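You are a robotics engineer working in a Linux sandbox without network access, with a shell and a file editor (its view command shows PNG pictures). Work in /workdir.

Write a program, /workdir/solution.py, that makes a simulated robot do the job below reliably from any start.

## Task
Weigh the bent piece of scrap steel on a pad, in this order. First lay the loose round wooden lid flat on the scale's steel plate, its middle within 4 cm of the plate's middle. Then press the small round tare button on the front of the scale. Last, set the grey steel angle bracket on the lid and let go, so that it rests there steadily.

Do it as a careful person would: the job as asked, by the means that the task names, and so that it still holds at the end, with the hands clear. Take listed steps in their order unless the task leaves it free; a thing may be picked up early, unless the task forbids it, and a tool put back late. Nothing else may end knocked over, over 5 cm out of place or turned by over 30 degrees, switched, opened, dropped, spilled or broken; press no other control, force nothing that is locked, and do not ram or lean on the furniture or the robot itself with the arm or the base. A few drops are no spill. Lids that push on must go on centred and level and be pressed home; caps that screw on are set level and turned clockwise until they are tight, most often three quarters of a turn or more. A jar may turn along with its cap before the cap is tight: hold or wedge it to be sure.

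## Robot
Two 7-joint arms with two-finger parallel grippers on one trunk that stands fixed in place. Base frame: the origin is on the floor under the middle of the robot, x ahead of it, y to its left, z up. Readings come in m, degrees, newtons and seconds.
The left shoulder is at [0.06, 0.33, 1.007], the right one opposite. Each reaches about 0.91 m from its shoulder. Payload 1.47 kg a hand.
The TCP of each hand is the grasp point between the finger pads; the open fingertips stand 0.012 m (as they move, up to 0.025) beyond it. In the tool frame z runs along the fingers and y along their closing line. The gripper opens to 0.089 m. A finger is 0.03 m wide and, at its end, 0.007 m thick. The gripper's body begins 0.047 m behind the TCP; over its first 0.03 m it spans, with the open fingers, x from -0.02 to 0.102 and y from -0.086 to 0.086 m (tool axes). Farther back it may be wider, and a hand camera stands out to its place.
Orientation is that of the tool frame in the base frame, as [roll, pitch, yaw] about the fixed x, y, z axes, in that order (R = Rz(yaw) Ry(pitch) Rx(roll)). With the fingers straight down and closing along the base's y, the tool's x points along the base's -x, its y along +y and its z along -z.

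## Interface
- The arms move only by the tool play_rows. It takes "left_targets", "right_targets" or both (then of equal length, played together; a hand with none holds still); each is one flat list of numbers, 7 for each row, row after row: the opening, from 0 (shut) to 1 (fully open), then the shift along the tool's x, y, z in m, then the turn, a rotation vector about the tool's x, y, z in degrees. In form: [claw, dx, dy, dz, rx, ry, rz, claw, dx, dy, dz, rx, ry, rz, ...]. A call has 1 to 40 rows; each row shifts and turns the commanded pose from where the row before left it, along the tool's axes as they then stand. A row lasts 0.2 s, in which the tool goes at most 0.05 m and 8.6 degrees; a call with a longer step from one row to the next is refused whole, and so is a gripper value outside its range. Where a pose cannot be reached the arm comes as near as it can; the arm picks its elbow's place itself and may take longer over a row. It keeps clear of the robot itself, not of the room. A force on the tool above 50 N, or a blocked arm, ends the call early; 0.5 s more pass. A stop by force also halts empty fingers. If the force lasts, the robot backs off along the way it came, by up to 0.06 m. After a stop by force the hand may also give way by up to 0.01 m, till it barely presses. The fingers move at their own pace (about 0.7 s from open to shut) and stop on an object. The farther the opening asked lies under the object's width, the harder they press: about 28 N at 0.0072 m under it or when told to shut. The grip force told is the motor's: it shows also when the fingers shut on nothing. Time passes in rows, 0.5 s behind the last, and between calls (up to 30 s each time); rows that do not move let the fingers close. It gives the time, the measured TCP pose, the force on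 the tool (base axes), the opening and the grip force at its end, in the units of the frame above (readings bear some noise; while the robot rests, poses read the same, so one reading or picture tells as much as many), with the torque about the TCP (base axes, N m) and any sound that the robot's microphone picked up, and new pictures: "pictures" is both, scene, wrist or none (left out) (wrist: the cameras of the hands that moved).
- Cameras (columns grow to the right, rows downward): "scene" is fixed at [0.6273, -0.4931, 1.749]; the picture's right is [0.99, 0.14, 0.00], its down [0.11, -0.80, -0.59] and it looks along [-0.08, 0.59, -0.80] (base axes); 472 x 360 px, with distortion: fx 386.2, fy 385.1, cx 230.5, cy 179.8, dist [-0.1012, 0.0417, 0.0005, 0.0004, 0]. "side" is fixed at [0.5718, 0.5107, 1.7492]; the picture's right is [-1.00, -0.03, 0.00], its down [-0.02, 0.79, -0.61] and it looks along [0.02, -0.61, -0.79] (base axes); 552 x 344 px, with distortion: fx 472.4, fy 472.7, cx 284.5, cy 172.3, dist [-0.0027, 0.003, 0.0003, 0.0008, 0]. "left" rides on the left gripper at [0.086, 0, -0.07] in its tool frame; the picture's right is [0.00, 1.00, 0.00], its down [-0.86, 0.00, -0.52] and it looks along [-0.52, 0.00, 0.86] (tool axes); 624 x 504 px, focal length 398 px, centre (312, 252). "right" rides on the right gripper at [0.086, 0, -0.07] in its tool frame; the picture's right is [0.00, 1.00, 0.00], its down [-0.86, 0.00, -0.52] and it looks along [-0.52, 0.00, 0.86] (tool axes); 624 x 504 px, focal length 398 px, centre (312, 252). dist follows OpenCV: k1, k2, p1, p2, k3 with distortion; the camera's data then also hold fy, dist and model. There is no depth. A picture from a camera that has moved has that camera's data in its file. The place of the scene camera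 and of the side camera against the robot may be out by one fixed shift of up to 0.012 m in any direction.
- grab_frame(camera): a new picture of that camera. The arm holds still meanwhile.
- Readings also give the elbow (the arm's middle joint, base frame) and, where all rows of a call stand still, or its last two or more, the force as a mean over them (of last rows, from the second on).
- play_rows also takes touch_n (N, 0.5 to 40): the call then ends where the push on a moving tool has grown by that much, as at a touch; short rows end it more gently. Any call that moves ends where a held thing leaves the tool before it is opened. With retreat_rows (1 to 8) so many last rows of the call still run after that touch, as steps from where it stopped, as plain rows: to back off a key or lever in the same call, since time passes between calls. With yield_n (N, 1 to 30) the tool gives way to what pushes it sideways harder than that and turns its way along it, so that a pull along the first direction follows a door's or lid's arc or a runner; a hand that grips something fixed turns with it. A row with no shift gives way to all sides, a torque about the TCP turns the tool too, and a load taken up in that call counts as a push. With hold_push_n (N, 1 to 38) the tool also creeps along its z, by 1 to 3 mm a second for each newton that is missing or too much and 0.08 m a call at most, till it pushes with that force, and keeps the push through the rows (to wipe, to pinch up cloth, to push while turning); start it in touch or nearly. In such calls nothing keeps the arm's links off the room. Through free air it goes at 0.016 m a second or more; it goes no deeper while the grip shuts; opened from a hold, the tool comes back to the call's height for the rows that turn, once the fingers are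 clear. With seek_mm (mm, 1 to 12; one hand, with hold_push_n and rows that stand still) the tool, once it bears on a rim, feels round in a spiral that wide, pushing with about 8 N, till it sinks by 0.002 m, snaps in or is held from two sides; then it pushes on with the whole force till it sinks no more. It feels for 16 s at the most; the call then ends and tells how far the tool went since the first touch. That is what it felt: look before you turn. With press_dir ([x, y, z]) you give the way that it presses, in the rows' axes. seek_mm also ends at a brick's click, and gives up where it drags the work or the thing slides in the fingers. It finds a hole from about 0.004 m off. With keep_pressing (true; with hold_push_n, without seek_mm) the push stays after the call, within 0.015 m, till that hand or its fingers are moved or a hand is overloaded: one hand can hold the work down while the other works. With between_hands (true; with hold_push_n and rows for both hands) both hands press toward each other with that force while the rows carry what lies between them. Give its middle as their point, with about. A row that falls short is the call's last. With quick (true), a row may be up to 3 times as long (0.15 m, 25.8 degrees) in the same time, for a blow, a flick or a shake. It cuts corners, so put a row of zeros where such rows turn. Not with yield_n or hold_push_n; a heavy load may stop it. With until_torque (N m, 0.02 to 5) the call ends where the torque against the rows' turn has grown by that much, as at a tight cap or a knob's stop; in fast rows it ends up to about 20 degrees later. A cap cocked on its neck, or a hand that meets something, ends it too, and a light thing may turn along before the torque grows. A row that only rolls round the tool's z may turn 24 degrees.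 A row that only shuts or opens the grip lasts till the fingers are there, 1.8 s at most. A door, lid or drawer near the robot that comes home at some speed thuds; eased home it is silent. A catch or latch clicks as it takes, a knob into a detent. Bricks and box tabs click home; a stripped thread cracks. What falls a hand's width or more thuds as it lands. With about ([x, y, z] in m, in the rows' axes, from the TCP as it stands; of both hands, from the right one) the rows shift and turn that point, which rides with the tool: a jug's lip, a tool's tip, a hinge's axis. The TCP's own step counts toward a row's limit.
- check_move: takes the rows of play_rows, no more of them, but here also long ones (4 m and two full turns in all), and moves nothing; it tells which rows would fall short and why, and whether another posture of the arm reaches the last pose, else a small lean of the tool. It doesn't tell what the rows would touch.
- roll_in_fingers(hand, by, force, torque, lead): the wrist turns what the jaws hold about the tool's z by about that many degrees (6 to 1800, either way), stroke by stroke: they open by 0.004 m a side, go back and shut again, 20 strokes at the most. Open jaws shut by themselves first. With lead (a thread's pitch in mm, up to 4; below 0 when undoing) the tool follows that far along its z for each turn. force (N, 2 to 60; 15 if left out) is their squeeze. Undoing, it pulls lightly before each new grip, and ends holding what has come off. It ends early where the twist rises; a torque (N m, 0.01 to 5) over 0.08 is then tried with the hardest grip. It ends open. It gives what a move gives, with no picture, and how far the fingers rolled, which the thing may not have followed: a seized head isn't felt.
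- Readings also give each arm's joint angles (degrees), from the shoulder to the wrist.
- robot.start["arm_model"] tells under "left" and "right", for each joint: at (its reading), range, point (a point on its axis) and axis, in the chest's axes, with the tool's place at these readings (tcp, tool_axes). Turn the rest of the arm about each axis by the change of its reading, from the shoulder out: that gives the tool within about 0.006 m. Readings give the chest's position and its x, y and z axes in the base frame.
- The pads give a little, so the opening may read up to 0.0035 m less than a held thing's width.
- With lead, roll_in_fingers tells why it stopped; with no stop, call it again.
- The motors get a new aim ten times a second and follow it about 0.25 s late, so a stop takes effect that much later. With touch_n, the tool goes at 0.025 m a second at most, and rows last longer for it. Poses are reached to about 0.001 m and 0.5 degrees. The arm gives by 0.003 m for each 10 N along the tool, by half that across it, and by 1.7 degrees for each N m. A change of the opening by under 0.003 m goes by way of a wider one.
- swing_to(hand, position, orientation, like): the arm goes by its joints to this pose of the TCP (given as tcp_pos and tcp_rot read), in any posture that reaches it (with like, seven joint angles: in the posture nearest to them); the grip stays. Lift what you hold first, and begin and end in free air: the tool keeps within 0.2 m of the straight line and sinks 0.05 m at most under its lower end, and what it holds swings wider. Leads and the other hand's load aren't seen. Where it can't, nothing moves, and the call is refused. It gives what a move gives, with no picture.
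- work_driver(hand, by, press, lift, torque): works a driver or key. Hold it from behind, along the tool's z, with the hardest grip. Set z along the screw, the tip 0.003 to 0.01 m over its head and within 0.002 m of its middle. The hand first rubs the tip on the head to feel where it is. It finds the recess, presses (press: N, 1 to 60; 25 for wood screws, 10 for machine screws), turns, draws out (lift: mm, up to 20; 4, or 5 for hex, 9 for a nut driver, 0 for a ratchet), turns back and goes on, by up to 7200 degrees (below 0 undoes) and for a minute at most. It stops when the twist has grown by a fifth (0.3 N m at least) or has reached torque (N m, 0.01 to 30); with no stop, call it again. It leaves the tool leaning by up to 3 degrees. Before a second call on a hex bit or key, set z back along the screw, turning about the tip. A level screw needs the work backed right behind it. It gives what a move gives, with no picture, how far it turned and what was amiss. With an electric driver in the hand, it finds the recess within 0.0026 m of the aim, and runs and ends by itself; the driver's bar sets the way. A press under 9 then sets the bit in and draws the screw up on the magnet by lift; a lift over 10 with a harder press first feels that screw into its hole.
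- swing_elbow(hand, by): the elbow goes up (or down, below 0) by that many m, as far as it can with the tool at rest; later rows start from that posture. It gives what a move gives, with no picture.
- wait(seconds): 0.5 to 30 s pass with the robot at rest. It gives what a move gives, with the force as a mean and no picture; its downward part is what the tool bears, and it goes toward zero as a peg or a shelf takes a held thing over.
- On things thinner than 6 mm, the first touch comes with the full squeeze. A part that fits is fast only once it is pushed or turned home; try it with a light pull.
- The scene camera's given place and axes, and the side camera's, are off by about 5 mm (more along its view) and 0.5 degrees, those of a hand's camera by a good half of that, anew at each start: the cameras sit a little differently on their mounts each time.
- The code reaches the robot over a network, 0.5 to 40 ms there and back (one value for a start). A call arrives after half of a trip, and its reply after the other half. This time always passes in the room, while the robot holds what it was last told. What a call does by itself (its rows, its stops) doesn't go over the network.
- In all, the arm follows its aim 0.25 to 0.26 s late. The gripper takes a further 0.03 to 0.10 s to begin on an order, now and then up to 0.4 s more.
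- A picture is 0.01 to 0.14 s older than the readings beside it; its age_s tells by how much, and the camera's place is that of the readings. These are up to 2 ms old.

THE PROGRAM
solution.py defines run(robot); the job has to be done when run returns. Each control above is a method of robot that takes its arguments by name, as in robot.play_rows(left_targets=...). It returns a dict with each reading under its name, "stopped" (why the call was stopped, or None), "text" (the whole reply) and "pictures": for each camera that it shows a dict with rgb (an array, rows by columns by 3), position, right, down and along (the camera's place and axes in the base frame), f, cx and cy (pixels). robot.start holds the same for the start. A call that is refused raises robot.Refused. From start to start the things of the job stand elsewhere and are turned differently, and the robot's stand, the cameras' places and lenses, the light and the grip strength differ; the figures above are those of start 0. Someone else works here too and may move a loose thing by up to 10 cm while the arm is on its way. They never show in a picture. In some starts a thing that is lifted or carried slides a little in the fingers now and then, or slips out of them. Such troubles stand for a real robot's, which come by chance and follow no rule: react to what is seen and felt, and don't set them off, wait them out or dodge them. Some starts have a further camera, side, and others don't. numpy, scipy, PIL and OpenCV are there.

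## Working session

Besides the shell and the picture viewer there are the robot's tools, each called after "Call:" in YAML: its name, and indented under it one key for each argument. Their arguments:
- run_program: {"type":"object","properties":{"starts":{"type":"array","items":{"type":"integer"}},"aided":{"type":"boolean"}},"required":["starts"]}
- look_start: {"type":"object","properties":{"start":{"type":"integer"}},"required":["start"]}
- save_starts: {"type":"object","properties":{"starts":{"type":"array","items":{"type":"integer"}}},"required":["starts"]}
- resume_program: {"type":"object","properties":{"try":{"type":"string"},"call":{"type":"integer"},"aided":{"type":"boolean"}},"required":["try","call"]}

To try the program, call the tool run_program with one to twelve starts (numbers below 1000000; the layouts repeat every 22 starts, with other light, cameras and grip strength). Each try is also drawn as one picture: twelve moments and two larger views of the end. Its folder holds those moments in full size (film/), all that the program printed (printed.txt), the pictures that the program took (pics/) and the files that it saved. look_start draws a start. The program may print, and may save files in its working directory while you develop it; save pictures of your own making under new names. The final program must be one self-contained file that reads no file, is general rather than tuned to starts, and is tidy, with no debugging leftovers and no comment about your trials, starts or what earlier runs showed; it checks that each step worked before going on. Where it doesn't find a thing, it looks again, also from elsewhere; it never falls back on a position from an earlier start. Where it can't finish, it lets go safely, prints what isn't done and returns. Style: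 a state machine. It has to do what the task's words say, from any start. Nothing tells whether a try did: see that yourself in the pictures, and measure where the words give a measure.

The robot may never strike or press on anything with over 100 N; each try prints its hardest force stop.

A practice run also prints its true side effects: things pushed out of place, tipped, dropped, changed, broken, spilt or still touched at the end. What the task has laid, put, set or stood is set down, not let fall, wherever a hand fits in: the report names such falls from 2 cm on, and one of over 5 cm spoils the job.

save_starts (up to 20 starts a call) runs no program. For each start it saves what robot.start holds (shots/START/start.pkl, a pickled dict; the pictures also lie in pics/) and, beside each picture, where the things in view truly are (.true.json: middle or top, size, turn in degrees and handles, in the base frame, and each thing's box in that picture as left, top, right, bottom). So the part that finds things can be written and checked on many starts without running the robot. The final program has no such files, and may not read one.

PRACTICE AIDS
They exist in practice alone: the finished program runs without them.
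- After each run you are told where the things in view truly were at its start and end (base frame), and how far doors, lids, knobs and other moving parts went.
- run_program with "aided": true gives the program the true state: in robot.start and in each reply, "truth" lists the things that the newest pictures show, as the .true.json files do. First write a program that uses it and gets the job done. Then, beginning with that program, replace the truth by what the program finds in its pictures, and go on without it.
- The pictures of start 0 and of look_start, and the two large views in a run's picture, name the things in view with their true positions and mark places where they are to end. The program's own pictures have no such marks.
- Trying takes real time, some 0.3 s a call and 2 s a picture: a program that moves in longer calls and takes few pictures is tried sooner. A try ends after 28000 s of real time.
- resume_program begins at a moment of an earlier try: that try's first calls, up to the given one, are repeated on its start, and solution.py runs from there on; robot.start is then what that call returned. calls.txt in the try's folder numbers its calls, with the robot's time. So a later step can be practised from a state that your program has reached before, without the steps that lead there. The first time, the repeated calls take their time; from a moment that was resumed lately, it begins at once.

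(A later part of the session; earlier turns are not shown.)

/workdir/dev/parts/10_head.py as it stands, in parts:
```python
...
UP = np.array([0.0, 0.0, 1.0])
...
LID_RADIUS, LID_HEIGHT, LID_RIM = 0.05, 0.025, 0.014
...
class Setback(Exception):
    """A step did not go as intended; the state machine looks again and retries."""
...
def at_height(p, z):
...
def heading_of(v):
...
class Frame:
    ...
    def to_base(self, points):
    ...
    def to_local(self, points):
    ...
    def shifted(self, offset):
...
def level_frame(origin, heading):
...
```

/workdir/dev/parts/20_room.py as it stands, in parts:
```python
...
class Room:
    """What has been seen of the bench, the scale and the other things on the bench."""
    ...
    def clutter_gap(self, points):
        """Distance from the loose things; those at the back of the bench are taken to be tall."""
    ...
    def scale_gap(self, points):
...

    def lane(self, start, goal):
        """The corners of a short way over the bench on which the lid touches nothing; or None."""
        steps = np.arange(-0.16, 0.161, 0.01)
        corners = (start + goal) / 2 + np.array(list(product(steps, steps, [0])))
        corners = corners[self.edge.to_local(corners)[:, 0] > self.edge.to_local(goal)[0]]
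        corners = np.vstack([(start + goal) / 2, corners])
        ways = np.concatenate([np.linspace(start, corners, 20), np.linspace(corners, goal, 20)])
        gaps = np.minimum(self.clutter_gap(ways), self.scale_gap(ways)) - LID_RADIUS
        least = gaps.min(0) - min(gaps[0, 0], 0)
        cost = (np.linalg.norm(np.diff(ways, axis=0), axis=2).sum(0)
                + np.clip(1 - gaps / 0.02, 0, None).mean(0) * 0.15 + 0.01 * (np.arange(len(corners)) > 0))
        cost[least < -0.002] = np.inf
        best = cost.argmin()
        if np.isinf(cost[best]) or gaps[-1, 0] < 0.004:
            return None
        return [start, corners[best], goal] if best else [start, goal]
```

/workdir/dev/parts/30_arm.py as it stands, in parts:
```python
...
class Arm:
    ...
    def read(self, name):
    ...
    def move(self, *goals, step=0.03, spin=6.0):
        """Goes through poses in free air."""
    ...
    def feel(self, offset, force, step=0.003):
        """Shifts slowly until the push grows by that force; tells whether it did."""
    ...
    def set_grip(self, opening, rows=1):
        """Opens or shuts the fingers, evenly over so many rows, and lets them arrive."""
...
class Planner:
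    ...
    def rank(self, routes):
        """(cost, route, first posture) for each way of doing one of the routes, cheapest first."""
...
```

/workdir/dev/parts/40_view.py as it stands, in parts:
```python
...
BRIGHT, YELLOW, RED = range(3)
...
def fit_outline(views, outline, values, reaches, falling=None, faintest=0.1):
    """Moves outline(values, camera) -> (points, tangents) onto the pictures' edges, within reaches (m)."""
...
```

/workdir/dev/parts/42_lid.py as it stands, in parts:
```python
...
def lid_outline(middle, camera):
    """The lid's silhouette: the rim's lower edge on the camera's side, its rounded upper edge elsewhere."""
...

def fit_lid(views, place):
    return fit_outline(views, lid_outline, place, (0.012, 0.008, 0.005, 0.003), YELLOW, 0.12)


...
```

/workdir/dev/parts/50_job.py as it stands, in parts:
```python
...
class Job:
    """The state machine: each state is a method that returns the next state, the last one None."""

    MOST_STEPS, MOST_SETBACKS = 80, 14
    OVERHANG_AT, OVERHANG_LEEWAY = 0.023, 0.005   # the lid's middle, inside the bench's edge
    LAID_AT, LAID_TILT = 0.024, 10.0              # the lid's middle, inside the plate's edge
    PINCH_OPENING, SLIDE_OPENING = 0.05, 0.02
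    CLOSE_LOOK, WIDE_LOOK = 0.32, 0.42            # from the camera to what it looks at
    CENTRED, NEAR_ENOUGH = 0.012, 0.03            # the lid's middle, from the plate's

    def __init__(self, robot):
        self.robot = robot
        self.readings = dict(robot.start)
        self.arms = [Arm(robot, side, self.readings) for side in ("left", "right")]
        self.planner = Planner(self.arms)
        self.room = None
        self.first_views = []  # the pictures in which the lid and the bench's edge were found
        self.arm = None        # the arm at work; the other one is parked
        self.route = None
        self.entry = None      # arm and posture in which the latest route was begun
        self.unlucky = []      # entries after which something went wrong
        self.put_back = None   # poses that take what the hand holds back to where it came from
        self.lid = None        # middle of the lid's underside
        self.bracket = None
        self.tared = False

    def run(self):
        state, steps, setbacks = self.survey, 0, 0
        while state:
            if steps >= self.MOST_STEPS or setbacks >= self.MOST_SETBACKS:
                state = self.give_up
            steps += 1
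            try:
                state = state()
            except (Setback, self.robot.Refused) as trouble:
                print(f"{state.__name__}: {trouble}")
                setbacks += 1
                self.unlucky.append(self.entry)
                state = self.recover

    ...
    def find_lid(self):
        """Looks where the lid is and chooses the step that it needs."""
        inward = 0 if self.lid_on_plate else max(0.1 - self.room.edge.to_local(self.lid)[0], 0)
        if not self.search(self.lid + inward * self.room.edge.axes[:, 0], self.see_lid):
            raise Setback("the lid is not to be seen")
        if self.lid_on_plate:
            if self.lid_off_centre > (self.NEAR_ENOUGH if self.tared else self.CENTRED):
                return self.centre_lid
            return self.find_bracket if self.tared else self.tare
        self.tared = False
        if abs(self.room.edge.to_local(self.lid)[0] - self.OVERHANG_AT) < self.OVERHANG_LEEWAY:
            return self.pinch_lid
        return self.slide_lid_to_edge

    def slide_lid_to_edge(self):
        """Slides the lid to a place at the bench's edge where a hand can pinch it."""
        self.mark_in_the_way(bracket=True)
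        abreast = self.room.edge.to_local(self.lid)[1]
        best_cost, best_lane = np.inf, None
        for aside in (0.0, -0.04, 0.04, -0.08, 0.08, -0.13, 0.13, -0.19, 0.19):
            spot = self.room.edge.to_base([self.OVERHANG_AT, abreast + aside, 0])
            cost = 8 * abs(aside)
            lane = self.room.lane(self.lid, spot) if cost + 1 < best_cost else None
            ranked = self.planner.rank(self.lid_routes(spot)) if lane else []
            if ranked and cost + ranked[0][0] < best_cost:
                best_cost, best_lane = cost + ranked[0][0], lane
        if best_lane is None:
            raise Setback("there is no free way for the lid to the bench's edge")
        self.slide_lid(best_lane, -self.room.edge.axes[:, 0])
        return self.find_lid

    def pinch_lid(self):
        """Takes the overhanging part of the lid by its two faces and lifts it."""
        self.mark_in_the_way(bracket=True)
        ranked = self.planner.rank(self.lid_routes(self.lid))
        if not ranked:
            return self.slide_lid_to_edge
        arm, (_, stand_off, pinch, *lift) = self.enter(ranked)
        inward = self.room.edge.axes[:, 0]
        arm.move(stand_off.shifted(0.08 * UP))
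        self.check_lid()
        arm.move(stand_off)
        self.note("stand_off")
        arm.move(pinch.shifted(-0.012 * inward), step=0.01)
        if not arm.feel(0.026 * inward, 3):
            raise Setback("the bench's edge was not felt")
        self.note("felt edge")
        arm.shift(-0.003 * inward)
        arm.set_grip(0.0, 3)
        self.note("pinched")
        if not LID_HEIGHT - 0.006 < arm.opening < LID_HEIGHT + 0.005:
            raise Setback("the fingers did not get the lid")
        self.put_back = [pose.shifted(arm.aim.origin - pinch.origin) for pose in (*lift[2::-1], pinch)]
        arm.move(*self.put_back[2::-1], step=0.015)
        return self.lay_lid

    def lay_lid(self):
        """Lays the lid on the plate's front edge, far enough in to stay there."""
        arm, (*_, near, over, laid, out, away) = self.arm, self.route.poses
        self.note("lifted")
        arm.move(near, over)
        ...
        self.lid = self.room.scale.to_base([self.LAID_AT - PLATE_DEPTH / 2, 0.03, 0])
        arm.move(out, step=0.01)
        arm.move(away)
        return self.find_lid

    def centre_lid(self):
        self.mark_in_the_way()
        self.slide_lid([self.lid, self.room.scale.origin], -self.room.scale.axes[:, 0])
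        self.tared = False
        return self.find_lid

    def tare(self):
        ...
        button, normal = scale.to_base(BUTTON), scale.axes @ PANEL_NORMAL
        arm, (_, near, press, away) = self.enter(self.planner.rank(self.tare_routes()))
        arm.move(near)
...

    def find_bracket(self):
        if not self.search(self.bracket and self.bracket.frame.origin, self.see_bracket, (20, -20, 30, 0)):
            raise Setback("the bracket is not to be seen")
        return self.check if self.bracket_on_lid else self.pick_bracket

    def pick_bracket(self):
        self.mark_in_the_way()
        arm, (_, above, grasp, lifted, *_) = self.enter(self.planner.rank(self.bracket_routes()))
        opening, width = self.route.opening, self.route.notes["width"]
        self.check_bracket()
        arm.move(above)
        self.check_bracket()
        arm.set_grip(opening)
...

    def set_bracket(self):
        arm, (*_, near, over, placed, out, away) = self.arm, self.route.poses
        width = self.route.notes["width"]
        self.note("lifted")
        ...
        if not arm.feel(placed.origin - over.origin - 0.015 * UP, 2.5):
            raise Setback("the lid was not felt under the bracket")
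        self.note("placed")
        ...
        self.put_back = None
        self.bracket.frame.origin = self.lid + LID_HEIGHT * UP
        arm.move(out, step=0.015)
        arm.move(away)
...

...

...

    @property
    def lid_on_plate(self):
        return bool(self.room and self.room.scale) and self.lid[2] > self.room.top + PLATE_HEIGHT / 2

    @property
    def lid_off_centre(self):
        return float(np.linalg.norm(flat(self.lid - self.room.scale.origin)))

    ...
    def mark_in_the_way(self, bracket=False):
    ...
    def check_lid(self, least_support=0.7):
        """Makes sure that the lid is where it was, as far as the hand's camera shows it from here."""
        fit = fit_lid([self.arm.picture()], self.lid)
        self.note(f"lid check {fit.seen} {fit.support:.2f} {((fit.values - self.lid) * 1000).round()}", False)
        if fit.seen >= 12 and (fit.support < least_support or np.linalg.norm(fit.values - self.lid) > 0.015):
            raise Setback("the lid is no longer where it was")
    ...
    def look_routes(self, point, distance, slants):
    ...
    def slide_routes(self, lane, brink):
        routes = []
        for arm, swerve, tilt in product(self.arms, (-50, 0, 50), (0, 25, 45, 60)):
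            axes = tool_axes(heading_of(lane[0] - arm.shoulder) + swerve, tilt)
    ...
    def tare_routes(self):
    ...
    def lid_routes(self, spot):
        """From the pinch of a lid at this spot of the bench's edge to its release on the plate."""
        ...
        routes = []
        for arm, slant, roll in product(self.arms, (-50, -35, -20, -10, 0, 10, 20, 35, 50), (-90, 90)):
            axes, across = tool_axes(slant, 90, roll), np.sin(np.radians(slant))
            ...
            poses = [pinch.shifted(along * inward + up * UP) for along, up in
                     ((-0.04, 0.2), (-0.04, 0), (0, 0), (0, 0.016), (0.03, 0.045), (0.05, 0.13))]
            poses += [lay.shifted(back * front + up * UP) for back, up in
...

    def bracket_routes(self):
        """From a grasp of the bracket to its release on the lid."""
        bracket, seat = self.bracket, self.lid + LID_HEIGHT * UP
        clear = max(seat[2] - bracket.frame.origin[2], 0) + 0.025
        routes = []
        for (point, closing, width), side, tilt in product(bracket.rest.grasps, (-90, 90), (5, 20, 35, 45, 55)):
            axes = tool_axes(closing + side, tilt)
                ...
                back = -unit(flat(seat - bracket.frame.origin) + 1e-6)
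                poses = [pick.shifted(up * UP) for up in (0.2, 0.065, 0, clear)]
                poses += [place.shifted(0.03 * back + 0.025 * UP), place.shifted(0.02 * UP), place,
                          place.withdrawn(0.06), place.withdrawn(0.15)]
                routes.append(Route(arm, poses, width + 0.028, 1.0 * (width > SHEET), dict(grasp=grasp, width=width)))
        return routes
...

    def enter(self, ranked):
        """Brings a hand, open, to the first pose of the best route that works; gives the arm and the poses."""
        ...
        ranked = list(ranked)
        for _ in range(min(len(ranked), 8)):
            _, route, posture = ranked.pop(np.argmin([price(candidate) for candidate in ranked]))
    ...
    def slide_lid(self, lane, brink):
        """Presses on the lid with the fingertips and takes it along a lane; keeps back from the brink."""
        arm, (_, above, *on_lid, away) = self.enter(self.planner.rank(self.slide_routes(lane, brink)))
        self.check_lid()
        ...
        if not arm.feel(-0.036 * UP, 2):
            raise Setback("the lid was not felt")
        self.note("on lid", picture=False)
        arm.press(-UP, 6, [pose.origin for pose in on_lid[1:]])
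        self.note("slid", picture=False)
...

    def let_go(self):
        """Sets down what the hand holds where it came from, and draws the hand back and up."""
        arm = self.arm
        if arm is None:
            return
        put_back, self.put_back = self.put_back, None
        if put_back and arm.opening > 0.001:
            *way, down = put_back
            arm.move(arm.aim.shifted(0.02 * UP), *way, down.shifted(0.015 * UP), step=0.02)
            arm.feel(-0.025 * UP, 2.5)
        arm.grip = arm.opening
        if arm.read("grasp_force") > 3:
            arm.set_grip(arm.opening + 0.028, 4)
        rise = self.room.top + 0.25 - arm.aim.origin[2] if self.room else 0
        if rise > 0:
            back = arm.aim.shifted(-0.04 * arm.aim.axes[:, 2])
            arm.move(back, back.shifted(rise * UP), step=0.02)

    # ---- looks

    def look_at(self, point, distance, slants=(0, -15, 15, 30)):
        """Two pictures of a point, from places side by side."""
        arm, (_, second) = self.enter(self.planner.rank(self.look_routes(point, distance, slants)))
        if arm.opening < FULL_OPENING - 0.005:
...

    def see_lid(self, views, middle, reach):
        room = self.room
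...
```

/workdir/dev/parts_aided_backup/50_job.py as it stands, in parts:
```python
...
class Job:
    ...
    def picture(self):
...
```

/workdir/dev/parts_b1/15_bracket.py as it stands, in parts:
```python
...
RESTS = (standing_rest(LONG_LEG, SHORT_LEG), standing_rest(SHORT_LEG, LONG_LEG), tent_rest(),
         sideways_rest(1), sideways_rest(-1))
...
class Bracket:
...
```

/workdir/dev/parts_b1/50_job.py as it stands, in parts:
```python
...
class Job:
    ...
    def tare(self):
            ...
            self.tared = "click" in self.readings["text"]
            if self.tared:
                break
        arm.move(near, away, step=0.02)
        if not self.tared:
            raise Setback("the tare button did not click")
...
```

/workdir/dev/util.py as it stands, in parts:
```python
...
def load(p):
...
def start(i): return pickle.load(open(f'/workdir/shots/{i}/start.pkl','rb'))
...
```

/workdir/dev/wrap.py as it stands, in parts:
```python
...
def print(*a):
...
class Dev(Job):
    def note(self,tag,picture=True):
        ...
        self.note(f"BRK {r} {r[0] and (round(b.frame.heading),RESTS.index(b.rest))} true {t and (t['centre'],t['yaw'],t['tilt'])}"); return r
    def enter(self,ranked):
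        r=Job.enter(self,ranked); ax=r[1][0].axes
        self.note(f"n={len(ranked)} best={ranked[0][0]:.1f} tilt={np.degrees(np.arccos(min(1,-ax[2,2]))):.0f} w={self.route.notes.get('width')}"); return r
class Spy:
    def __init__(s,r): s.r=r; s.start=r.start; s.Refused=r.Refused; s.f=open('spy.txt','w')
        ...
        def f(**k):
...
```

```bash
cd /workdir/dev; python3 - <<'E'
def rep(a,b,n=1):
    global s
    assert s.count(a)>=1,a
    s=s.replace(a,b) if n==0 else s.replace(a,b,n)
p='parts/20_room.py'; s=open(p).read()
rep('''    def lane(self''','''    def free_place(self, near):
        """A place on the bare bench with room all round it, not far from this point."""
        room = np.minimum(self.CELL * ndimage.distance_transform_edt(self.wood), self.scale_gap(self.grid) - 0.03)
        merit = np.minimum(room, 0.08) - 0.05 * np.linalg.norm(self.grid - near, axis=2)
        return self.grid[np.unravel_index(merit.argmax(), merit.shape)]

    def lane(self''')
open(p,'w').write(s)
p='parts/50_job.py'; s=open(p).read()
rep('''    def pick_bracket(self):
        self.mark_in_the_way()
        arm, (_, above, grasp, lifted, *_) = self.enter(self.planner.rank(self.bracket_routes()))
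''','''    def pick_bracket(self):
        """Grips the bracket to take it to the lid or, where no grasp allows that, to a freer place first."""
        self.mark_in_the_way()
        ranked = (self.planner.rank(self.bracket_routes(self.lid + LID_HEIGHT * UP))
                  or self.planner.rank(self.bracket_routes(self.room.free_place(self.bracket.frame.origin))))
        arm, (_, above, grasp, lifted, *_) = self.enter(ranked)
''')
rep('''    def bracket_routes(self):
        """From a grasp of the bracket to its release on the lid."""
        bracket, seat = self.bracket, self.lid + LID_HEIGHT * UP
        clear = max(seat[2] - bracket.frame.origin[2], 0) + 0.025
''','''    def bracket_routes(self, seat):
        """From a grasp of the bracket to its release on this seat."""
        bracket = self.bracket
        clear = max(seat[2], bracket.frame.origin[2], self.room.top + self.room.LOW_THINGS) + 0.025
''')
rep('''for up in (0.2, 0.065, 0, clear)]
                poses += [place.shifted(0.03 * back + 0.025 * UP),''','''for up in (0.2, 0.065, 0, clear - bracket.frame.origin[2])]
                poses += [place.shifted(0.03 * back + (clear - seat[2]) * UP),''')
rep("dict(grasp=grasp, width=width)","dict(seat=seat, width=width)")
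rep("        self.bracket.frame.origin = self.lid + LID_HEIGHT * UP\n",'        self.bracket.frame.origin = self.route.notes["seat"]\n')
rep('raise Setback("the lid was not felt under the bracket")','raise Setback("nothing was felt under the bracket")')
open(p,'w').write(s)
E
cat > x8.py <<'E'
from x7 import *
def synth(x,y,hd,lid=(-0.32,-0.22),ticket=True):
    r=FR(); r.start=start(0); job=Job(r); job.note=lambda *a,**k:None
    sc=level_frame([x,y,1.005],hd); room=job.room=job.planner.room=Room(level_frame(sc.to_base([-0.45,-0.22,-0.105]),hd)); room.scale=sc
    X,Y,_=np.moveaxis(sc.to_local(room.grid),-1,0); box=lambda cx,cy,a,b:(abs(X-cx)<a/2)&(abs(Y-cy)<b/2)
    room.taken=box(-0.34,-0.07,0.075,0.105)|(box(-0.33,-0.37,0.105,0.15)&ticket)|box(-0.1,-0.29,0.04,0.06)|box(-0.12,-0.43,0.14,0.11)|((Y>0.255)&(X>-0.45)&(Y<0.5)&(X<0.1))
    room.wood=box(-0.33,-0.2,0.2,0.76)&~room.taken
    room.clutter=room.CELL*(ndimage.distance_transform_edt(~room.taken)-0.5)
    job.lid=sc.to_base([*lid,-0.105]); job.bracket=Bracket(level_frame(sc.to_base([-0.33,0.09,-0.105]),hd),RESTS[0])
    for a in job.arms: job.readings[a.side+'_joint angles']=np.degrees(a.parked)
    return job
class Got(Exception): pass
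def best(job,routes):
    r=job.planner.rank(routes); return f"{r[0][0]:.1f}/{len(r)}" if r else 'NONE'
def lane_of(job):
    def sl(lane,brink): raise Got(lane)
    job.slide_lid=sl
    try: job.slide_lid_to_edge()
    except Got as g: return g.args[0]
    except Setback: return None
if __name__=='__main__':
  for x,y,hd in eval(sys.argv[1]):
    job=synth(x,y,hd); sc=job.room.scale; lane=lane_of(job); o=f"{x} {y} {hd}: "
    if lane: o+=f"aside {sc.to_local(lane[-1])[1]+0.22:.2f} slide {best(job,job.slide_routes(lane,-sc.axes[:,0]))} pinch {best(job,job.lid_routes(lane[-1]))}"
    else: o+='NO LANE'
    job.mark_in_the_way(); job.lid=sc.origin
    o+=f" centre {best(job,job.slide_routes([sc.to_base([-0.096,0.03,0]),sc.origin],-sc.axes[:,0]))} tare {best(job,job.tare_routes())} brk {best(job,job.bracket_routes(sc.origin+0.025*UP))} look {best(job,job.look_routes(sc.origin,0.32,(0,-15,15,30)))}"
    print(o,flush=True)
E
export OMP_NUM_THREADS=1 OPENBLAS_NUM_THREADS=1; (python3 x8.py "[(0.88,0.02,0),(0.88,-0.03,0),(0.88,0.12,0),(0.93,0.07,0),(0.93,0.0,0),(0.93,0.17,0),(0.63,0.02,0),(0.63,-0.08,0),(0.68,-0.13,0),(0.58,0.12,0),(0.78,-0.18,0)]"  > o0.txt 2>&1 & python3 x8.py "[(0.78,0.27,0),(0.78,-0.13,0),(0.65,-0.5,-45),(0.7,-0.55,-45),(0.55,-0.4,-45),(0.68,0.68,45),(0.5,0.55,45),(0.0,0.85,90),(0.1,0.95,90),(0.2,-0.8,-90),(0.75,0.35,20),(0.8,-0.25,-20)]" > o1.txt 2>&1; wait); cat o0.txt o1.txt
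```

```text
0.88 0.02 0: aside 0.00 slide 0.3/398 pinch 1.0/48 centre 0.9/50 tare 0.5/471 brk 0.8/40 look 0.7/89
0.88 -0.03 0: aside 0.04 slide 0.3/379 pinch 0.9/48 centre 0.9/55 tare 0.4/401 brk NONE look 0.7/89
0.88 0.12 0: aside 0.00 slide 0.3/451 pinch 0.7/78 centre 0.8/56 tare 0.4/467 brk 0.4/173 look 0.6/90
0.93 0.07 0: aside 0.00 slide 0.3/428 pinch 0.7/85 centre NONE tare 0.5/362 brk NONE look 1.0/56
0.93 0.0 0: aside 0.00 slide 0.3/424 pinch 1.0/39 centre NONE tare 0.4/381 brk NONE look 1.0/61
0.93 0.17 0: aside 0.00 slide 0.5/384 pinch 0.6/108 centre 1.0/28 tare 0.4/341 brk 2.4/7 look 0.7/54
0.63 0.02 0: aside 0.00 slide 0.4/210 pinch 1.5/9 centre 0.5/248 tare 0.5/326 brk 0.4/907 look 0.3/311
0.63 -0.08 0: NO LANE centre 0.5/240 tare 0.4/326 brk 0.5/837 look 0.4/373
0.68 -0.13 0: NO LANE centre 0.5/182 tare 0.5/341 brk 0.4/764 look 0.4/250
0.58 0.12 0: aside -0.04 slide 0.4/248 pinch 1.7/7 centre 0.5/228 tare 0.5/316 brk 0.4/464 look 0.3/347
0.78 -0.18 0: aside -0.04 slide 0.2/244 pinch 2.3/27 centre 0.7/114 tare 0.4/343 brk 0.4/517 look 0.4/218
0.78 0.27 0: aside 0.00 slide 0.3/432 pinch 1.3/89 centre 0.6/173 tare 0.4/377 brk 0.3/550 look 0.3/230
0.78 -0.13 0: NO LANE centre 0.7/124 tare 0.4/401 brk 0.4/398 look 0.5/176
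0.65 -0.5 -45: aside 0.04 slide 0.9/90 pinch 1.2/24 centre 0.4/173 tare 0.4/205 brk 0.4/616 look 0.3/229
0.7 -0.55 -45: aside 0.04 slide 0.2/136 pinch 1.2/28 centre 0.4/162 tare 0.4/267 brk 0.3/532 look 0.3/171
0.55 -0.4 -45: aside 0.04 slide NONE pinch 1.9/18 centre 0.2/202 tare 0.5/288 brk 0.4/583 look 0.3/233
0.68 0.68 45: aside 0.00 slide 0.3/304 pinch 0.6/132 centre 0.4/130 tare 0.3/261 brk 0.3/511 look 0.2/174
0.5 0.55 45: aside 0.00 slide 0.3/350 pinch 2.0/28 centre 0.2/185 tare 0.5/245 brk 0.4/267 look 0.2/234
0.0 0.85 90: NO LANE centre 0.3/181 tare 0.5/122 brk 0.4/386 look 0.3/225
0.1 0.95 90: aside -0.00 slide 0.1/207 pinch 1.0/52 centre 0.4/166 tare 0.4/186 brk 0.4/360 look 0.3/237
0.2 -0.8 -90: NO LANE centre 0.2/161 tare 0.6/96 brk 0.3/451 look 0.3/195
0.75 0.35 20: aside 0.00 slide 0.4/526 pinch 0.6/89 centre 0.4/149 tare 0.4/418 brk 0.4/602 look 0.3/206
0.8 -0.25 -20: aside 0.00 slide 0.3/239 pinch 1.3/9 centre 0.6/107 tare 0.4/439 brk 0.4/312 look 0.5/144
```

```bash
cd /workdir/dev; cat > x9.py <<'E'
from x8 import *
for x,y,hd in eval(sys.argv[1]):
    job=synth(x,y,hd); room=job.room; o=f"{x} {y} {hd}: "
    for aside in (-0.19,-0.13,-0.08,-0.04,0,0.04,0.08,0.13,0.19,0.26):
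        spot=room.edge.to_base([0.023,aside,0]); rs=job.lid_routes(spot); r=job.planner.rank(rs)
        for q in rs: q.poses=q.poses[:6]
        r2=job.planner.rank(rs)
        o+=f" [{aside} {'L' if room.lane(job.lid,spot) else '-'} {r2 and round(r2[0][0],1) or '-'} {r and round(r[0][0],1) or '-'}]"
    print(o,flush=True)
E
export OMP_NUM_THREADS=1 OPENBLAS_NUM_THREADS=1; (python3 x9.py "[(0.63,-0.08,0),(0.68,-0.13,0),(0.63,0.12,0),(0.68,0.02,0),(0.73,-0.03,0)]"  > o0.txt 2>&1 & python3 x9.py "[(0.78,-0.13,0),(0.78,-0.03,0),(0.55,-0.4,-45),(0.0,0.85,90),(0.2,-0.8,-90)]" > o1.txt 2>&1; wait); cat o0.txt o1.txt
```

```text
0.63 -0.08 0:  [-0.19 - 0.7 -] [-0.13 - 1.5 -] [-0.08 - - -] [-0.04 L - -] [0 L - -] [0.04 L - -] [0.08 - 3.1 3.1] [0.13 - 1.3 1.4] [0.19 - 1.3 1.6] [0.26 - 3.5 -]
0.68 -0.13 0:  [-0.19 - 0.6 5.1] [-0.13 - 0.7 -] [-0.08 - 1.5 -] [-0.04 L - -] [0 L - -] [0.04 L - -] [0.08 - - -] [0.13 - 3.1 3.1] [0.19 - 2.7 3.1] [0.26 - 2.7 3.1]
0.63 0.12 0:  [-0.19 - - -] [-0.13 - - -] [-0.08 - 1.8 3.4] [-0.04 L 1.4 1.7] [0 L 1.9 2.5] [0.04 L 2.8 2.8] [0.08 - 3.4 3.8] [0.13 - 2.9 3.7] [0.19 - 2.2 3.8] [0.26 - 1.2 3.6]
0.68 0.02 0:  [-0.19 - - -] [-0.13 - - -] [-0.08 - - -] [-0.04 L 3.1 3.2] [0 L 2.0 2.0] [0.04 L 2.7 2.7] [0.08 - 2.8 3.6] [0.13 - 2.8 4.0] [0.19 - 2.3 2.3] [0.26 - 2.8 2.8]
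0.73 -0.03 0:  [-0.19 - 1.1 -] [-0.13 - - -] [-0.08 - - -] [-0.04 L - -] [0 L 2.5 2.5] [0.04 L 2.1 2.1] [0.08 - 2.2 2.4] [0.13 - 2.1 3.2] [0.19 - 1.8 2.1] [0.26 - 1.8 1.8]
0.78 -0.13 0:  [-0.19 - 0.6 1.0] [-0.13 - 1.0 2.0] [-0.08 - 1.1 2.1] [-0.04 L 3.0 -] [0 L - -] [0.04 L - -] [0.08 - 3.2 3.2] [0.13 - 1.3 1.3] [0.19 - 0.9 1.0] [0.26 - 1.2 1.2]
0.78 -0.03 0:  [-0.19 - 1.1 1.8] [-0.13 - 4.5 -] [-0.08 - - -] [-0.04 L - -] [0 L 1.6 1.6] [0.04 L 1.3 1.3] [0.08 - 1.0 1.0] [0.13 - 0.9 0.9] [0.19 - 1.1 1.1] [0.26 - 1.1 1.1]
0.55 -0.4 -45:  [-0.19 - 0.8 -] [-0.13 - - -] [-0.08 - - -] [-0.04 L - -] [0 L 2.9 2.9] [0.04 L 1.5 1.9] [0.08 - 1.2 1.2] [0.13 - 1.5 1.6] [0.19 - 1.5 1.5] [0.26 - 1.7 2.1]
0.0 0.85 90:  [-0.19 - 0.5 -] [-0.13 - 0.5 -] [-0.08 - 0.5 -] [-0.04 L 0.5 -] [0 L 0.5 -] [0.04 L 1.0 -] [0.08 - 3.9 -] [0.13 - - -] [0.19 - - -] [0.26 - 2.5 2.5]
0.2 -0.8 -90:  [-0.19 - 0.9 -] [-0.13 - 0.9 -] [-0.08 - 1.3 -] [-0.04 L 1.8 -] [0 L 3.8 -] [0.04 L - -] [0.08 - - -] [0.13 - - -] [0.19 - 1.2 1.2] [0.26 - 0.5 0.7]
```

```bash
cd /workdir/dev; python3 - <<'E'
def rep(a,b,n=1):
    global s
    assert s.count(a)>=1,a
    s=s.replace(a,b) if n==0 else s.replace(a,b,n)
p='parts/20_room.py'; s=open(p).read()
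a=s.index('    def lane(self')
s=s[:a]+'''    def lane(self, start, goal):
        """Cost and corners of a short way for the lid over the bench; at the worst it grazes a loose thing."""
        steps = np.arange(-0.16, 0.161, 0.01)
        corners = (start + goal) / 2 + np.array(list(product(steps, steps, [0])))
        corners = corners[self.edge.to_local(corners)[:, 0] > self.edge.to_local(goal)[0]]
        corners = np.vstack([(start + goal) / 2, corners])
        ways = np.concatenate([np.linspace(start, corners, 20), np.linspace(corners, goal, 20)])
        gaps = np.minimum(self.clutter_gap(ways), self.scale_gap(ways) - 0.01) - LID_RADIUS
        overlap = np.maximum(min(gaps[0, 0], 0) - gaps.min(0), -gaps[-1]).clip(0)
        cost = (np.linalg.norm(np.diff(ways, axis=0), axis=2).sum(0) + 0.01 * (np.arange(len(corners)) > 0)
                + 0.15 * np.clip(1 - gaps / 0.02, 0, 1).mean(0) + np.where(overlap < 0.012, 30 * overlap, np.inf))
        best = cost.argmin()
        return cost[best], [start, corners[best], goal] if best else [start, goal]
'''
open(p,'w').write(s)
p='parts/50_job.py'; s=open(p).read()
a=s.index('        best_cost, best_lane = np.inf, None'); b=s.index('        if best_lane is None')
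s=s[:a]+'''        lanes = [self.room.lane(self.lid, self.room.edge.to_base([self.OVERHANG_AT, abreast + aside, 0]))
                 for aside in np.linspace(-0.28, 0.28, 15)]
        best_cost, best_lane = np.inf, None
        for length, lane in sorted(lanes, key=lambda entry: entry[0]):
            if 10 * length + 1 < best_cost:
                cost = 10 * length + sum(self.planner.least_cost(routes) for routes in
                                         (self.lid_routes(lane[-1]), self.slide_routes(lane, brink)))
                if cost < best_cost:
                    best_cost, best_lane = cost, lane
'''+s[b:]
rep('''        abreast = self.room.edge.to_local(self.lid)[1]
''','''        abreast, brink = self.room.edge.to_local(self.lid)[1], -self.room.edge.axes[:, 0]
''')
rep("self.slide_lid(best_lane, -self.room.edge.axes[:, 0])","self.slide_lid(best_lane, brink)")
rep("(-50, -35, -20, -10, 0, 10, 20, 35, 50)","(-62, -50, -35, -20, -10, 0, 10, 20, 35, 50, 62)")
rep("(0, 0.016), (0.03, 0.045)","(0, 0.028), (0.03, 0.05)")
rep("(-50, 0, 50), (0, 25, 45, 60)):","(-100, -50, 0, 50, 100), (0, 25, 45, 60, 70)):")
rep("(5, 20, 35, 45, 55)):","(5, 20, 35, 45, 55, 65)):")
open(p,'w').write(s)
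p='parts/30_arm.py'; s=open(p).read()
s+='''
    def least_cost(self, routes):
        return min((cost for cost, _, _ in self.rank(routes)), default=np.inf)
'''
open(p,'w').write(s)
E
sed -i "s/{'L' if room.lane(job.lid,spot) else '-'}/L{room.lane(job.lid,spot)[0]*10:.1f}/" x9.py
sed -i 's/job=synth(x,y,hd); sc=job.room.scale; lane=lane_of(job); o=f"{x} {y} {hd}: "/job=synth(x,y,hd); sc=job.room.scale; t=time.time(); lane=lane_of(job); o=f"{x} {y} {hd}: {time.time()-t:.0f}s "/' x8.py
export OMP_NUM_THREADS=1 OPENBLAS_NUM_THREADS=1; (python3 x9.py "[(0.63,-0.08,0),(0.68,-0.13,0),(0.63,0.12,0),(0.73,-0.03,0)]"  > o0.txt 2>&1 & python3 x9.py "[(0.78,-0.13,0),(0.78,-0.03,0),(0.0,0.85,90),(0.2,-0.8,-90)]" > o1.txt 2>&1; wait); cat o0.txt o1.txt
```

```text
0.63 -0.08 0:  [-0.19 L5.9 0.7 -] [-0.13 L5.0 1.5 -] [-0.08 L3.9 - -] [-0.04 L1.5 - -] [0 L1.1 - -] [0.04 L1.1 - -] [0.08 L1.9 3.1 3.1] [0.13 L3.1 1.3 1.4] [0.19 L4.1 1.3 1.6] [0.26 L4.9 3.5 -]
0.68 -0.13 0:  [-0.19 L5.9 0.6 3.4] [-0.13 L5.0 0.7 3.4] [-0.08 L3.9 1.5 3.4] [-0.04 L1.5 - -] [0 L1.1 - -] [0.04 L1.1 - -] [0.08 L1.9 - -] [0.13 L3.1 3.1 3.1] [0.19 L4.1 2.7 3.1] [0.26 L4.9 2.7 3.1]
0.63 0.12 0:  [-0.19 L5.9 - -] [-0.13 L5.0 - -] [-0.08 L3.9 1.7 3.3] [-0.04 L1.5 1.4 1.7] [0 L1.1 1.9 2.5] [0.04 L1.1 2.8 2.8] [0.08 L1.9 3.4 3.8] [0.13 L3.1 2.9 3.7] [0.19 L4.1 2.2 3.8] [0.26 L4.9 1.2 3.7]
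0.73 -0.03 0:  [-0.19 L5.9 1.1 3.1] [-0.13 L5.1 - -] [-0.08 L4.1 - -] [-0.04 L1.6 - -] [0 L1.1 2.5 2.5] [0.04 L1.1 2.1 2.1] [0.08 L1.9 2.2 2.4] [0.13 L3.1 2.1 3.2] [0.19 L4.1 1.8 2.2] [0.26 L4.9 1.8 1.8]
0.78 -0.13 0:  [-0.19 L5.9 0.6 1.0] [-0.13 L5.0 1.0 2.0] [-0.08 L3.9 1.1 2.1] [-0.04 L1.5 3.0 3.2] [0 L1.1 - -] [0.04 L1.1 - -] [0.08 L1.9 3.2 3.2] [0.13 L3.1 1.3 1.3] [0.19 L4.1 0.9 1.0] [0.26 L4.9 1.2 1.2]
0.78 -0.03 0:  [-0.19 L5.9 1.1 1.8] [-0.13 L5.1 3.9 3.9] [-0.08 L4.1 - -] [-0.04 L1.6 5.0 -] [0 L1.1 1.6 1.6] [0.04 L1.1 1.3 1.3] [0.08 L1.9 1.0 1.0] [0.13 L3.1 0.9 0.9] [0.19 L4.1 1.1 1.1] [0.26 L4.9 1.1 1.1]
0.0 0.85 90:  [-0.19 L5.9 0.5 -] [-0.13 L5.0 0.5 -] [-0.08 L3.9 0.5 -] [-0.04 L1.5 0.5 -] [0 L1.1 0.5 -] [0.04 L1.1 1.0 -] [0.08 L1.9 3.8 -] [0.13 L3.1 - -] [0.19 L4.1 - -] [0.26 L4.9 2.5 2.5]
0.2 -0.8 -90:  [-0.19 L5.9 0.9 -] [-0.13 L5.0 0.9 -] [-0.08 L4.0 1.3 -] [-0.04 L1.6 1.9 -] [0 L1.1 3.8 -] [0.04 L1.1 - -] [0.08 L1.9 - -] [0.13 L3.1 - -] [0.19 L4.1 1.2 1.2] [0.26 L4.9 0.5 0.7]
```

```bash
cd /workdir/dev; export OMP_NUM_THREADS=1 OPENBLAS_NUM_THREADS=1; (python3 x8.py "[(0.88,0.02,0),(0.88,-0.03,0),(0.93,0.07,0),(0.93,0.17,0),(0.63,0.02,0),(0.63,-0.08,0),(0.68,-0.13,0),(0.58,0.12,0),(0.83,0.07,0),(0.78,-0.03,0)]"  > o0.txt 2>&1 & python3 x8.py "[(0.78,-0.13,0),(0.65,-0.5,-45),(0.55,-0.4,-45),(0.5,0.55,45),(0.0,0.85,90),(0.2,-0.8,-90),(0.73,0.07,0),(0.68,0.07,0),(0.73,-0.08,0)]" > o1.txt 2>&1; wait); cat o0.txt o1.txt
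```

```text
0.88 0.02 0: 6s aside 0.04 slide 0.3/574 pinch 0.7/78 centre 0.9/102 tare 0.5/471 brk 0.5/78 look 0.7/89
0.88 -0.03 0: 6s aside 0.04 slide 0.3/511 pinch 0.9/48 centre 0.9/99 tare 0.4/401 brk 0.8/43 look 0.7/89
0.93 0.07 0: 3s aside 0.00 slide 0.3/522 pinch 0.7/93 centre 1.4/25 tare 0.5/362 brk NONE look 1.0/56
0.93 0.17 0: 7s aside 0.00 slide 0.5/445 pinch 0.6/113 centre 1.0/57 tare 0.4/341 brk 0.5/33 look 0.7/54
0.63 0.02 0: 7s aside 0.04 slide 0.4/360 pinch 1.3/10 centre 0.5/316 tare 0.5/326 brk 0.4/952 look 0.3/311
0.63 -0.08 0: 17s aside 0.12 slide 0.6/177 pinch 1.8/11 centre 0.5/305 tare 0.4/326 brk 0.5/898 look 0.4/373
0.68 -0.13 0: 27s aside 0.16 slide 0.3/264 pinch 2.3/4 centre 0.5/243 tare 0.5/341 brk 0.4/843 look 0.4/250
0.58 0.12 0: 12s aside -0.04 slide 0.4/385 pinch 1.7/7 centre 0.5/269 tare 0.5/316 brk 0.4/488 look 0.3/347
0.83 0.07 0: 3s aside 0.00 slide 0.3/525 pinch 0.7/55 centre 0.7/144 tare 0.4/494 brk 0.4/360 look 0.6/145
0.78 -0.03 0: 8s aside 0.04 slide 0.3/377 pinch 1.3/17 centre 0.7/226 tare 0.4/440 brk 0.4/506 look 0.7/177
0.78 -0.13 0: 13s aside 0.12 slide 0.2/375 pinch 1.3/32 centre 0.7/178 tare 0.4/401 brk 0.4/461 look 0.5/176
0.65 -0.5 -45: 9s aside 0.04 slide 0.6/181 pinch 1.2/29 centre 0.4/219 tare 0.4/205 brk 0.4/643 look 0.3/229
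0.55 -0.4 -45: 28s NO LANE centre 0.2/336 tare 0.5/288 brk 0.4/636 look 0.3/233
0.5 0.55 45: 12s aside 0.00 slide 0.3/506 pinch 2.0/33 centre 0.2/287 tare 0.5/245 brk 0.4/287 look 0.2/234
0.0 0.85 90: 36s NO LANE centre 0.3/268 tare 0.5/122 brk 0.4/415 look 0.3/225
0.2 -0.8 -90: 32s NO LANE centre 0.2/260 tare 0.6/96 brk 0.3/496 look 0.3/195
0.73 0.07 0: 12s aside -0.04 slide 0.3/478 pinch 1.8/16 centre 0.5/247 tare 0.4/404 brk 0.4/750 look 0.4/266
0.68 0.07 0: 10s aside 0.00 slide 0.4/431 pinch 2.0/5 centre 0.5/229 tare 0.4/352 brk 0.4/778 look 0.3/302
0.73 -0.08 0: 9s aside 0.08 slide 0.3/344 pinch 1.7/15 centre 0.5/228 tare 0.4/395 brk 0.4/600 look 0.4/251
```

```bash
cd /workdir/dev; python3 - <<'E'
def rep(a,b,n=1):
    global s
    assert s.count(a)>=1,a
    s=s.replace(a,b) if n==0 else s.replace(a,b,n)
def between(a,b,new):
    global s
    i=s.index(a); j=s.index(b,i); s=s[:i]+new+s[j:]
p='parts/42_lid.py'; s=open(p).read()
between('def fit_lid(','def see_lid(','''def fit_lid(views, place, level_known=False):
    def outline(values, camera):
        return lid_outline(at_height(values, place[2]) if level_known else values, camera)
    return fit_outline(views, outline, place, (0.012, 0.008, 0.005, 0.003), YELLOW, 0.12)


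''')
open(p,'w').write(s)
p='parts/50_job.py'; s=open(p).read()
rep("CENTRED, NEAR_ENOUGH = 0.012, 0.03 ","CENTRED, NEAR_ENOUGH = 0.018, 0.03 ")
rep('''        self.put_back = None   # poses that take what the hand holds back to where it came from
''','''        self.no_pinch = []     # spots at the bench's edge that no hand could get to
        self.put_back = None   # poses that take what the hand holds back to where it came from
        self.way_out = None    # pose that frees the open fingers, where it is not straight behind them
''')
between('''        if self.lid_on_plate:
            if self.lid_off_centre >''','''        if abs(self.room.edge.to_local(self.lid)[0] - self.OVERHANG_AT)''','''        if not self.lid_on_plate or self.lid_off_centre > self.NEAR_ENOUGH:
            self.tared = False
        if self.tared or self.bracket_off_bench:
            return self.find_bracket
        if self.lid_on_plate:
            return self.centre_lid if self.lid_off_centre > self.CENTRED else self.tare
''')
between('''        for length, lane in sorted(lanes''','''        if best_lane is None''','''        for length, lane in sorted(lanes, key=lambda entry: entry[0]):
            cost = 10 * length + 4 * sum(np.linalg.norm(lane[-1] - spot) < 0.03 for spot in self.no_pinch)
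            if cost + 1 < best_cost:
                cost += self.planner.least_cost(self.lid_routes(lane[-1]))
            if cost + 0.3 < best_cost:
                cost += self.planner.least_cost(self.slide_routes(lane, brink))
                if cost < best_cost:
                    best_cost, best_lane = cost, lane
'''.replace('''            if cost + 1 < best_cost:
                cost += self.planner.least_cost(self.lid_routes(lane[-1]))
            if cost + 0.3 < best_cost:
                cost += self.planner.least_cost(self.slide_routes(lane, brink))
''','''            if cost + 1 < best_cost:
                cost += self.planner.least_cost(self.lid_routes(lane[-1]))
                cost += self.planner.least_cost(self.slide_routes(lane, brink))
'''))
between('''        ranked = self.planner.rank(self.lid_routes(self.lid))''','''        inward = self.room.edge.axes[:, 0]
        arm.move(stand_off.shifted''','''        try:
            arm, (_, stand_off, pinch, *lift) = self.enter(self.lid_routes(self.lid))
        except NoWay:
            self.no_pinch.append(self.lid)
            return self.slide_lid_to_edge
''')
rep('''        self.note("stand_off")
''','''        self.note("stand_off")
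        self.way_out = stand_off
''')
rep('''        self.put_back = None
        self.lid = self.room.scale.to_base''','''        self.put_back, self.way_out = None, out
        self.lid = self.room.scale.to_base''')
rep('''        arm.move(out, step=0.01)
        arm.move(away)
''','''        arm.move(out, step=0.01)
        self.way_out = None
        arm.move(away)
''')
rep('''    def centre_lid(self):
''','''    def centre_lid(self):
        """Slides the lid to the plate's middle."""
''')
rep('''-self.room.scale.axes[:, 0])
        self.tared = False
''','''-self.room.scale.axes[:, 0])
''')
rep("self.enter(self.planner.rank(self.tare_routes()))","self.enter(self.tare_routes())")
rep("self.enter(self.planner.rank(self.slide_routes(lane, brink)))","self.enter(self.slide_routes(lane, brink))")
rep("self.enter(self.planner.rank(self.look_routes(point, distance, slants)))","self.enter(self.look_routes(point, distance, slants))")
rep('''    def find_bracket(self):
''','''    def find_bracket(self):
        """Looks where the bracket is. It belongs on the lid after the tare, and on the bench before it."""
''')
rep('''        return self.check if self.bracket_on_lid else self.pick_bracket
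''','''        if self.tared:
            return self.check if self.bracket_on_lid else self.pick_bracket
        return self.pick_bracket if self.bracket_off_bench else self.find_lid
''')
between('''        """Grips the bracket to take it''','''        opening, width = self.route.opening''','''        """Grips the bracket to take it to the lid or, where that cannot be yet, to a free place on the bench."""
        self.mark_in_the_way()
        seats = [self.lid + LID_HEIGHT * UP] * self.tared + [self.room.free_place(self.bracket.frame.origin)]
        arm, (_, above, grasp, lifted, *_) = self.enter(*map(self.bracket_routes, seats))
''')
rep('''    def set_bracket(self):
''','''    def set_bracket(self):
        """Lowers the bracket until it bears on its seat, and lets go."""
''')
rep('''    @property
    def bracket_on_lid(self):''','''    @property
    def bracket_off_bench(self):
        return self.bracket is not None and self.bracket.frame.origin[2] > self.room.top + LID_HEIGHT / 2

    @property
    def bracket_on_lid(self):''')
rep("fit = fit_lid([self.arm.picture()], self.lid)","fit = fit_lid([self.arm.picture()], self.lid, level_known=True)")
rep("np.linalg.norm(fit.values - self.lid) > 0.015","np.linalg.norm(fit.values - self.lid) > 0.009")
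between('    def enter(','''        for _ in range(min(len(ranked), 8)):''','''    def enter(self, *choices):
        """Brings a hand to the first pose of the best route that works; gives the arm and the poses.

        Each choice is a list of routes; a later one is taken only where the earlier ones are out of reach.
        """
        def price(candidate):
            cost, route, posture = candidate
            return cost + 2 * sum(arm is route.arm and np.abs(posture - tried).max() < 0.3
                                  for arm, tried in filter(None, self.unlucky))
        ranked = next(filter(None, map(self.planner.rank, choices)), [])
        self.note(f"n={len(ranked)} best={ranked[0][0] if ranked else 9:.1f}")
''')
rep('''            raise Setback("the lid was not felt")
''','''            raise Setback("the lid was not felt")
        self.check_lid()
''')
between('    def let_go(self):','    # ---- looks','''    def let_go(self):
        """Sets down what the hand holds, if it can where it came from, and draws the hand back and up."""
        arm = self.arm
        if arm is None:
            return
        if self.put_back and arm.opening > 0.001:
            *way, down = self.put_back
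            with suppress(Setback):
                arm.move(arm.aim.shifted(0.02 * UP), *way, down.shifted(0.015 * UP), step=0.02)
            arm.feel(min(down.origin[2] - arm.aim.origin[2] - 0.01, -0.01) * UP, 2.5)
        elif self.put_back:
            self.way_out = None
        arm.grip = arm.opening
        if arm.read("grasp_force") > 3:
            arm.set_grip(arm.opening + 0.028, 4)
        back = self.way_out or arm.aim.shifted(-0.04 * arm.aim.axes[:, 2])
        self.put_back = self.way_out = None
        if self.room and arm.aim.origin[2] < self.room.top + 0.25:
            with suppress(Setback):
                arm.move(back, Frame(at_height(back.origin, self.room.top + 0.27), back.axes), step=0.02)

''')
open(p,'w').write(s)
p='wrap.py'; s=open(p).read()
between('    def enter(self,ranked):','class Spy:','''    def enter(self,*c):
        r=Job.enter(self,*c); ax=r[1][0].axes
        self.note(f"tilt={np.degrees(np.arccos(min(1,-ax[2,2]))):.0f} hd={heading_of(ax[:,2]):.0f} w={self.route.notes.get('width')}"); return r
''')
open(p,'w').write(s)
E
sed -n '/def slide_lid_to_edge/,/def centre_lid/p' parts/50_job.py; cat ../runs/020_start218/printed.txt; ls -la ../runs/020_start218
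```

```text
    def slide_lid_to_edge(self):
        """Slides the lid to a place at the bench's edge where a hand can pinch it."""
        self.mark_in_the_way(bracket=True)
        abreast, brink = self.room.edge.to_local(self.lid)[1], -self.room.edge.axes[:, 0]
        lanes = [self.room.lane(self.lid, self.room.edge.to_base([self.OVERHANG_AT, abreast + aside, 0]))
                 for aside in np.linspace(-0.28, 0.28, 15)]
        best_cost, best_lane = np.inf, None
        for length, lane in sorted(lanes, key=lambda entry: entry[0]):
            cost = 10 * length + 4 * sum(np.linalg.norm(lane[-1] - spot) < 0.03 for spot in self.no_pinch)
            if cost + 1 < best_cost:
                cost += self.planner.least_cost(self.lid_routes(lane[-1]))
                cost += self.planner.least_cost(self.slide_routes(lane, brink))
                if cost < best_cost:
                    best_cost, best_lane = cost, lane
        if best_lane is None:
            raise Setback("there is no free way for the lid to the bench's edge")
        self.slide_lid(best_lane, brink)
        return self.find_lid

    def pinch_lid(self):
        """Takes the overhanging part of the lid by its two faces and lifts it."""
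        self.mark_in_the_way(bracket=True)
        try:
            arm, (_, stand_off, pinch, *lift) = self.enter(self.lid_routes(self.lid))
        except NoWay:
            self.no_pinch.append(self.lid)
            return self.slide_lid_to_edge
        inward = self.room.edge.axes[:, 0]
        arm.move(stand_off.shifted(0.08 * UP))
        self.check_lid()
        arm.move(stand_off)
        self.note("stand_off")
        self.way_out = stand_off
        arm.move(pinch.shifted(-0.012 * inward), step=0.01)
        if not arm.feel(0.026 * inward, 3):
            raise Setback("the bench's edge was not felt")
        self.note("felt edge")
        arm.shift(-0.003 * inward)
        arm.set_grip(0.0, 3)
        self.note("pinched")
        if not LID_HEIGHT - 0.006 < arm.opening < LID_HEIGHT + 0.005:
            raise Setback("the fingers did not get the lid")
        self.put_back = [pose.shifted(arm.aim.origin - pinch.origin) for pose in (*lift[2::-1], pinch)]
        arm.move(*self.put_back[2::-1], step=0.015)
        return self.lay_lid

    def lay_lid(self):
        """Lays the lid on the plate's front edge, far enough in to stay there."""
        arm, (*_, near, over, laid, out, away) = self.arm, self.route.poses
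        self.note("lifted")
        arm.move(near, over)
        self.note("over")
        self.check_hold(LID_HEIGHT)
        if not arm.feel(laid.origin - over.origin - 0.015 * UP, 2.5):
            raise Setback("the plate was not felt under the lid")
        self.note("laid")
        arm.grip = arm.opening
        arm.set_grip(0.06, 6)
        self.put_back, self.way_out = None, out
        self.lid = self.room.scale.to_base([self.LAID_AT - PLATE_DEPTH / 2, 0.03, 0])
        arm.move(out, step=0.01)
        self.way_out = None
        arm.move(away)
        return self.find_lid

    def centre_lid(self):
pick_bracket: no hand can get there
pick_bracket: no hand can get there
Done: the lid is on the plate, the scale is tared and the bracket rests on the lid.
cpu 42 mount [1.0, 1.0]
total 15684
drwxr-xr-x  4 agent agent     4096 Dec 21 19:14 .
drwxr-xr-x 64 agent agent     4096 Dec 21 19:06 ..
-rw-r--r--  1 agent agent     3806 Jan  1  1970 calls.txt
drwxr-xr-x  2 agent agent     4096 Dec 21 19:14 film
-rw-r--r--  1 agent agent  1419923 Jan  1  1970 film.png
-rw-r--r--  1 agent agent 14495530 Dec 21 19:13 log.pkl
-rw-r--r--  1 agent agent     6759 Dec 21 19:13 notes.txt
drwxr-xr-x  2 agent agent     4096 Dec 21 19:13 pics
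-rw-r--r--  1 agent agent      180 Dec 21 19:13 printed.txt
-rw-r--r--  1 agent agent    78719 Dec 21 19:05 solution.py
-rw-r--r--  1 agent agent    23779 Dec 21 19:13 spy.txt
```

```bash
cd /workdir/dev; python3 - <<'E'
def rep(a,b,n=1):
    global s
    assert s.count(a)>=1,a
    s=s.replace(a,b) if n==0 else s.replace(a,b,n)
p='parts/50_job.py'; s=open(p).read()
rep('''        if arm is None:
            return
        if self.put_back and''','''        if arm is None:
            return
        self.readings.update(self.robot.wait(seconds=1))
        if self.put_back and''')
rep("except (Setback, self.robot.Refused) as trouble:\n                print(f\"{state.__name__}","except (Setback, self.robot.Refused, ValueError) as trouble:\n                print(f\"{state.__name__}")
open(p,'w').write(s)
E
cat > inject.py <<'E'

import os, json, fcntl
def next_mode():
    with open('/workdir/dev/modes.json','r+') as f:
        fcntl.flock(f,fcntl.LOCK_EX); m=json.load(f); f.seek(0); f.truncate(); json.dump(m[1:],f); return m[0] if m else {}
MODE=next_mode(); print('MODE',MODE)
def once(k): return MODE.pop(k,None)
_Dev=Dev
class Dev(_Dev):
    def slide_lid_to_edge(self):
        a=once('aside')
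        if a is None: return Job.slide_lid_to_edge(self)
        self.mark_in_the_way(bracket=True); e=self.room.edge
        c,lane=self.room.lane(self.lid,e.to_base([self.OVERHANG_AT,e.to_local(self.lid)[1]+a,0])); print('lane',round(c,2))
        self.slide_lid(lane,-e.axes[:,0]); return self.find_lid
    def slide_lid(self,lane,brink):
        d=once('lid_off')
        if d: d=np.array([*d,0]); self.lid=self.lid+d; lane=[lane[0]+d,*lane[1:]]
        Job.slide_lid(self,lane,brink)
    def pick_bracket(self):
        d=once('brk_off')
        if d: self.bracket.frame.origin=self.bracket.frame.origin+[*d,0]
        return Job.pick_bracket(self)
    def drop(self,share,start,goal):
        arm=self.arm; tw=Rotation.from_matrix(start.axes.T@goal.axes).as_rotvec()
        arm.move(Frame(start.origin+share*(goal.origin-start.origin),start.axes@Rotation.from_rotvec(tw*share).as_matrix()))
        arm.grip=arm.opening; arm.set_grip(arm.opening+0.03); arm.set_grip(0.0); self.note('dropped')
        raise Setback('test drop')
    def lay_lid(self):
        d=once('drop_lid')
        if d is not None: self.drop(d,self.arm.aim,self.route.poses[-5])
        if once('abort_lid'): self.arm.move(*self.route.poses[-5:-3]); raise Setback('test abort')
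        return Job.lay_lid(self)
    def set_bracket(self):
        d=once('drop_brk')
        if d is not None: self.drop(d,self.arm.aim,self.route.poses[-5])
        if once('abort_brk'): self.arm.move(*self.route.poses[-5:-3]); raise Setback('test abort')
        return Job.set_bracket(self)
    def bracket_routes(self,seat):
        if MODE.get('seat') and seat[2]>1: seat=self.room.scale.to_base([*once('seat'),-0.105])
        return Job.bracket_routes(self,seat)
E
cat parts/*.py wrap.py inject.py > ../solution.py; python3 -c "import ast;ast.parse(open('/workdir/solution.py').read())"
echo '[{"lid_off":[0.02,-0.01],"brk_off":[0.0,0.03],"abort_lid":1,"abort_brk":1},{"aside":0.13,"drop_brk":0.0},{"drop_lid":0.0,"drop_brk":0.6},{"drop_lid":0.5,"drop_brk":0.9}]' > modes.json
```

```text
(no output)
```

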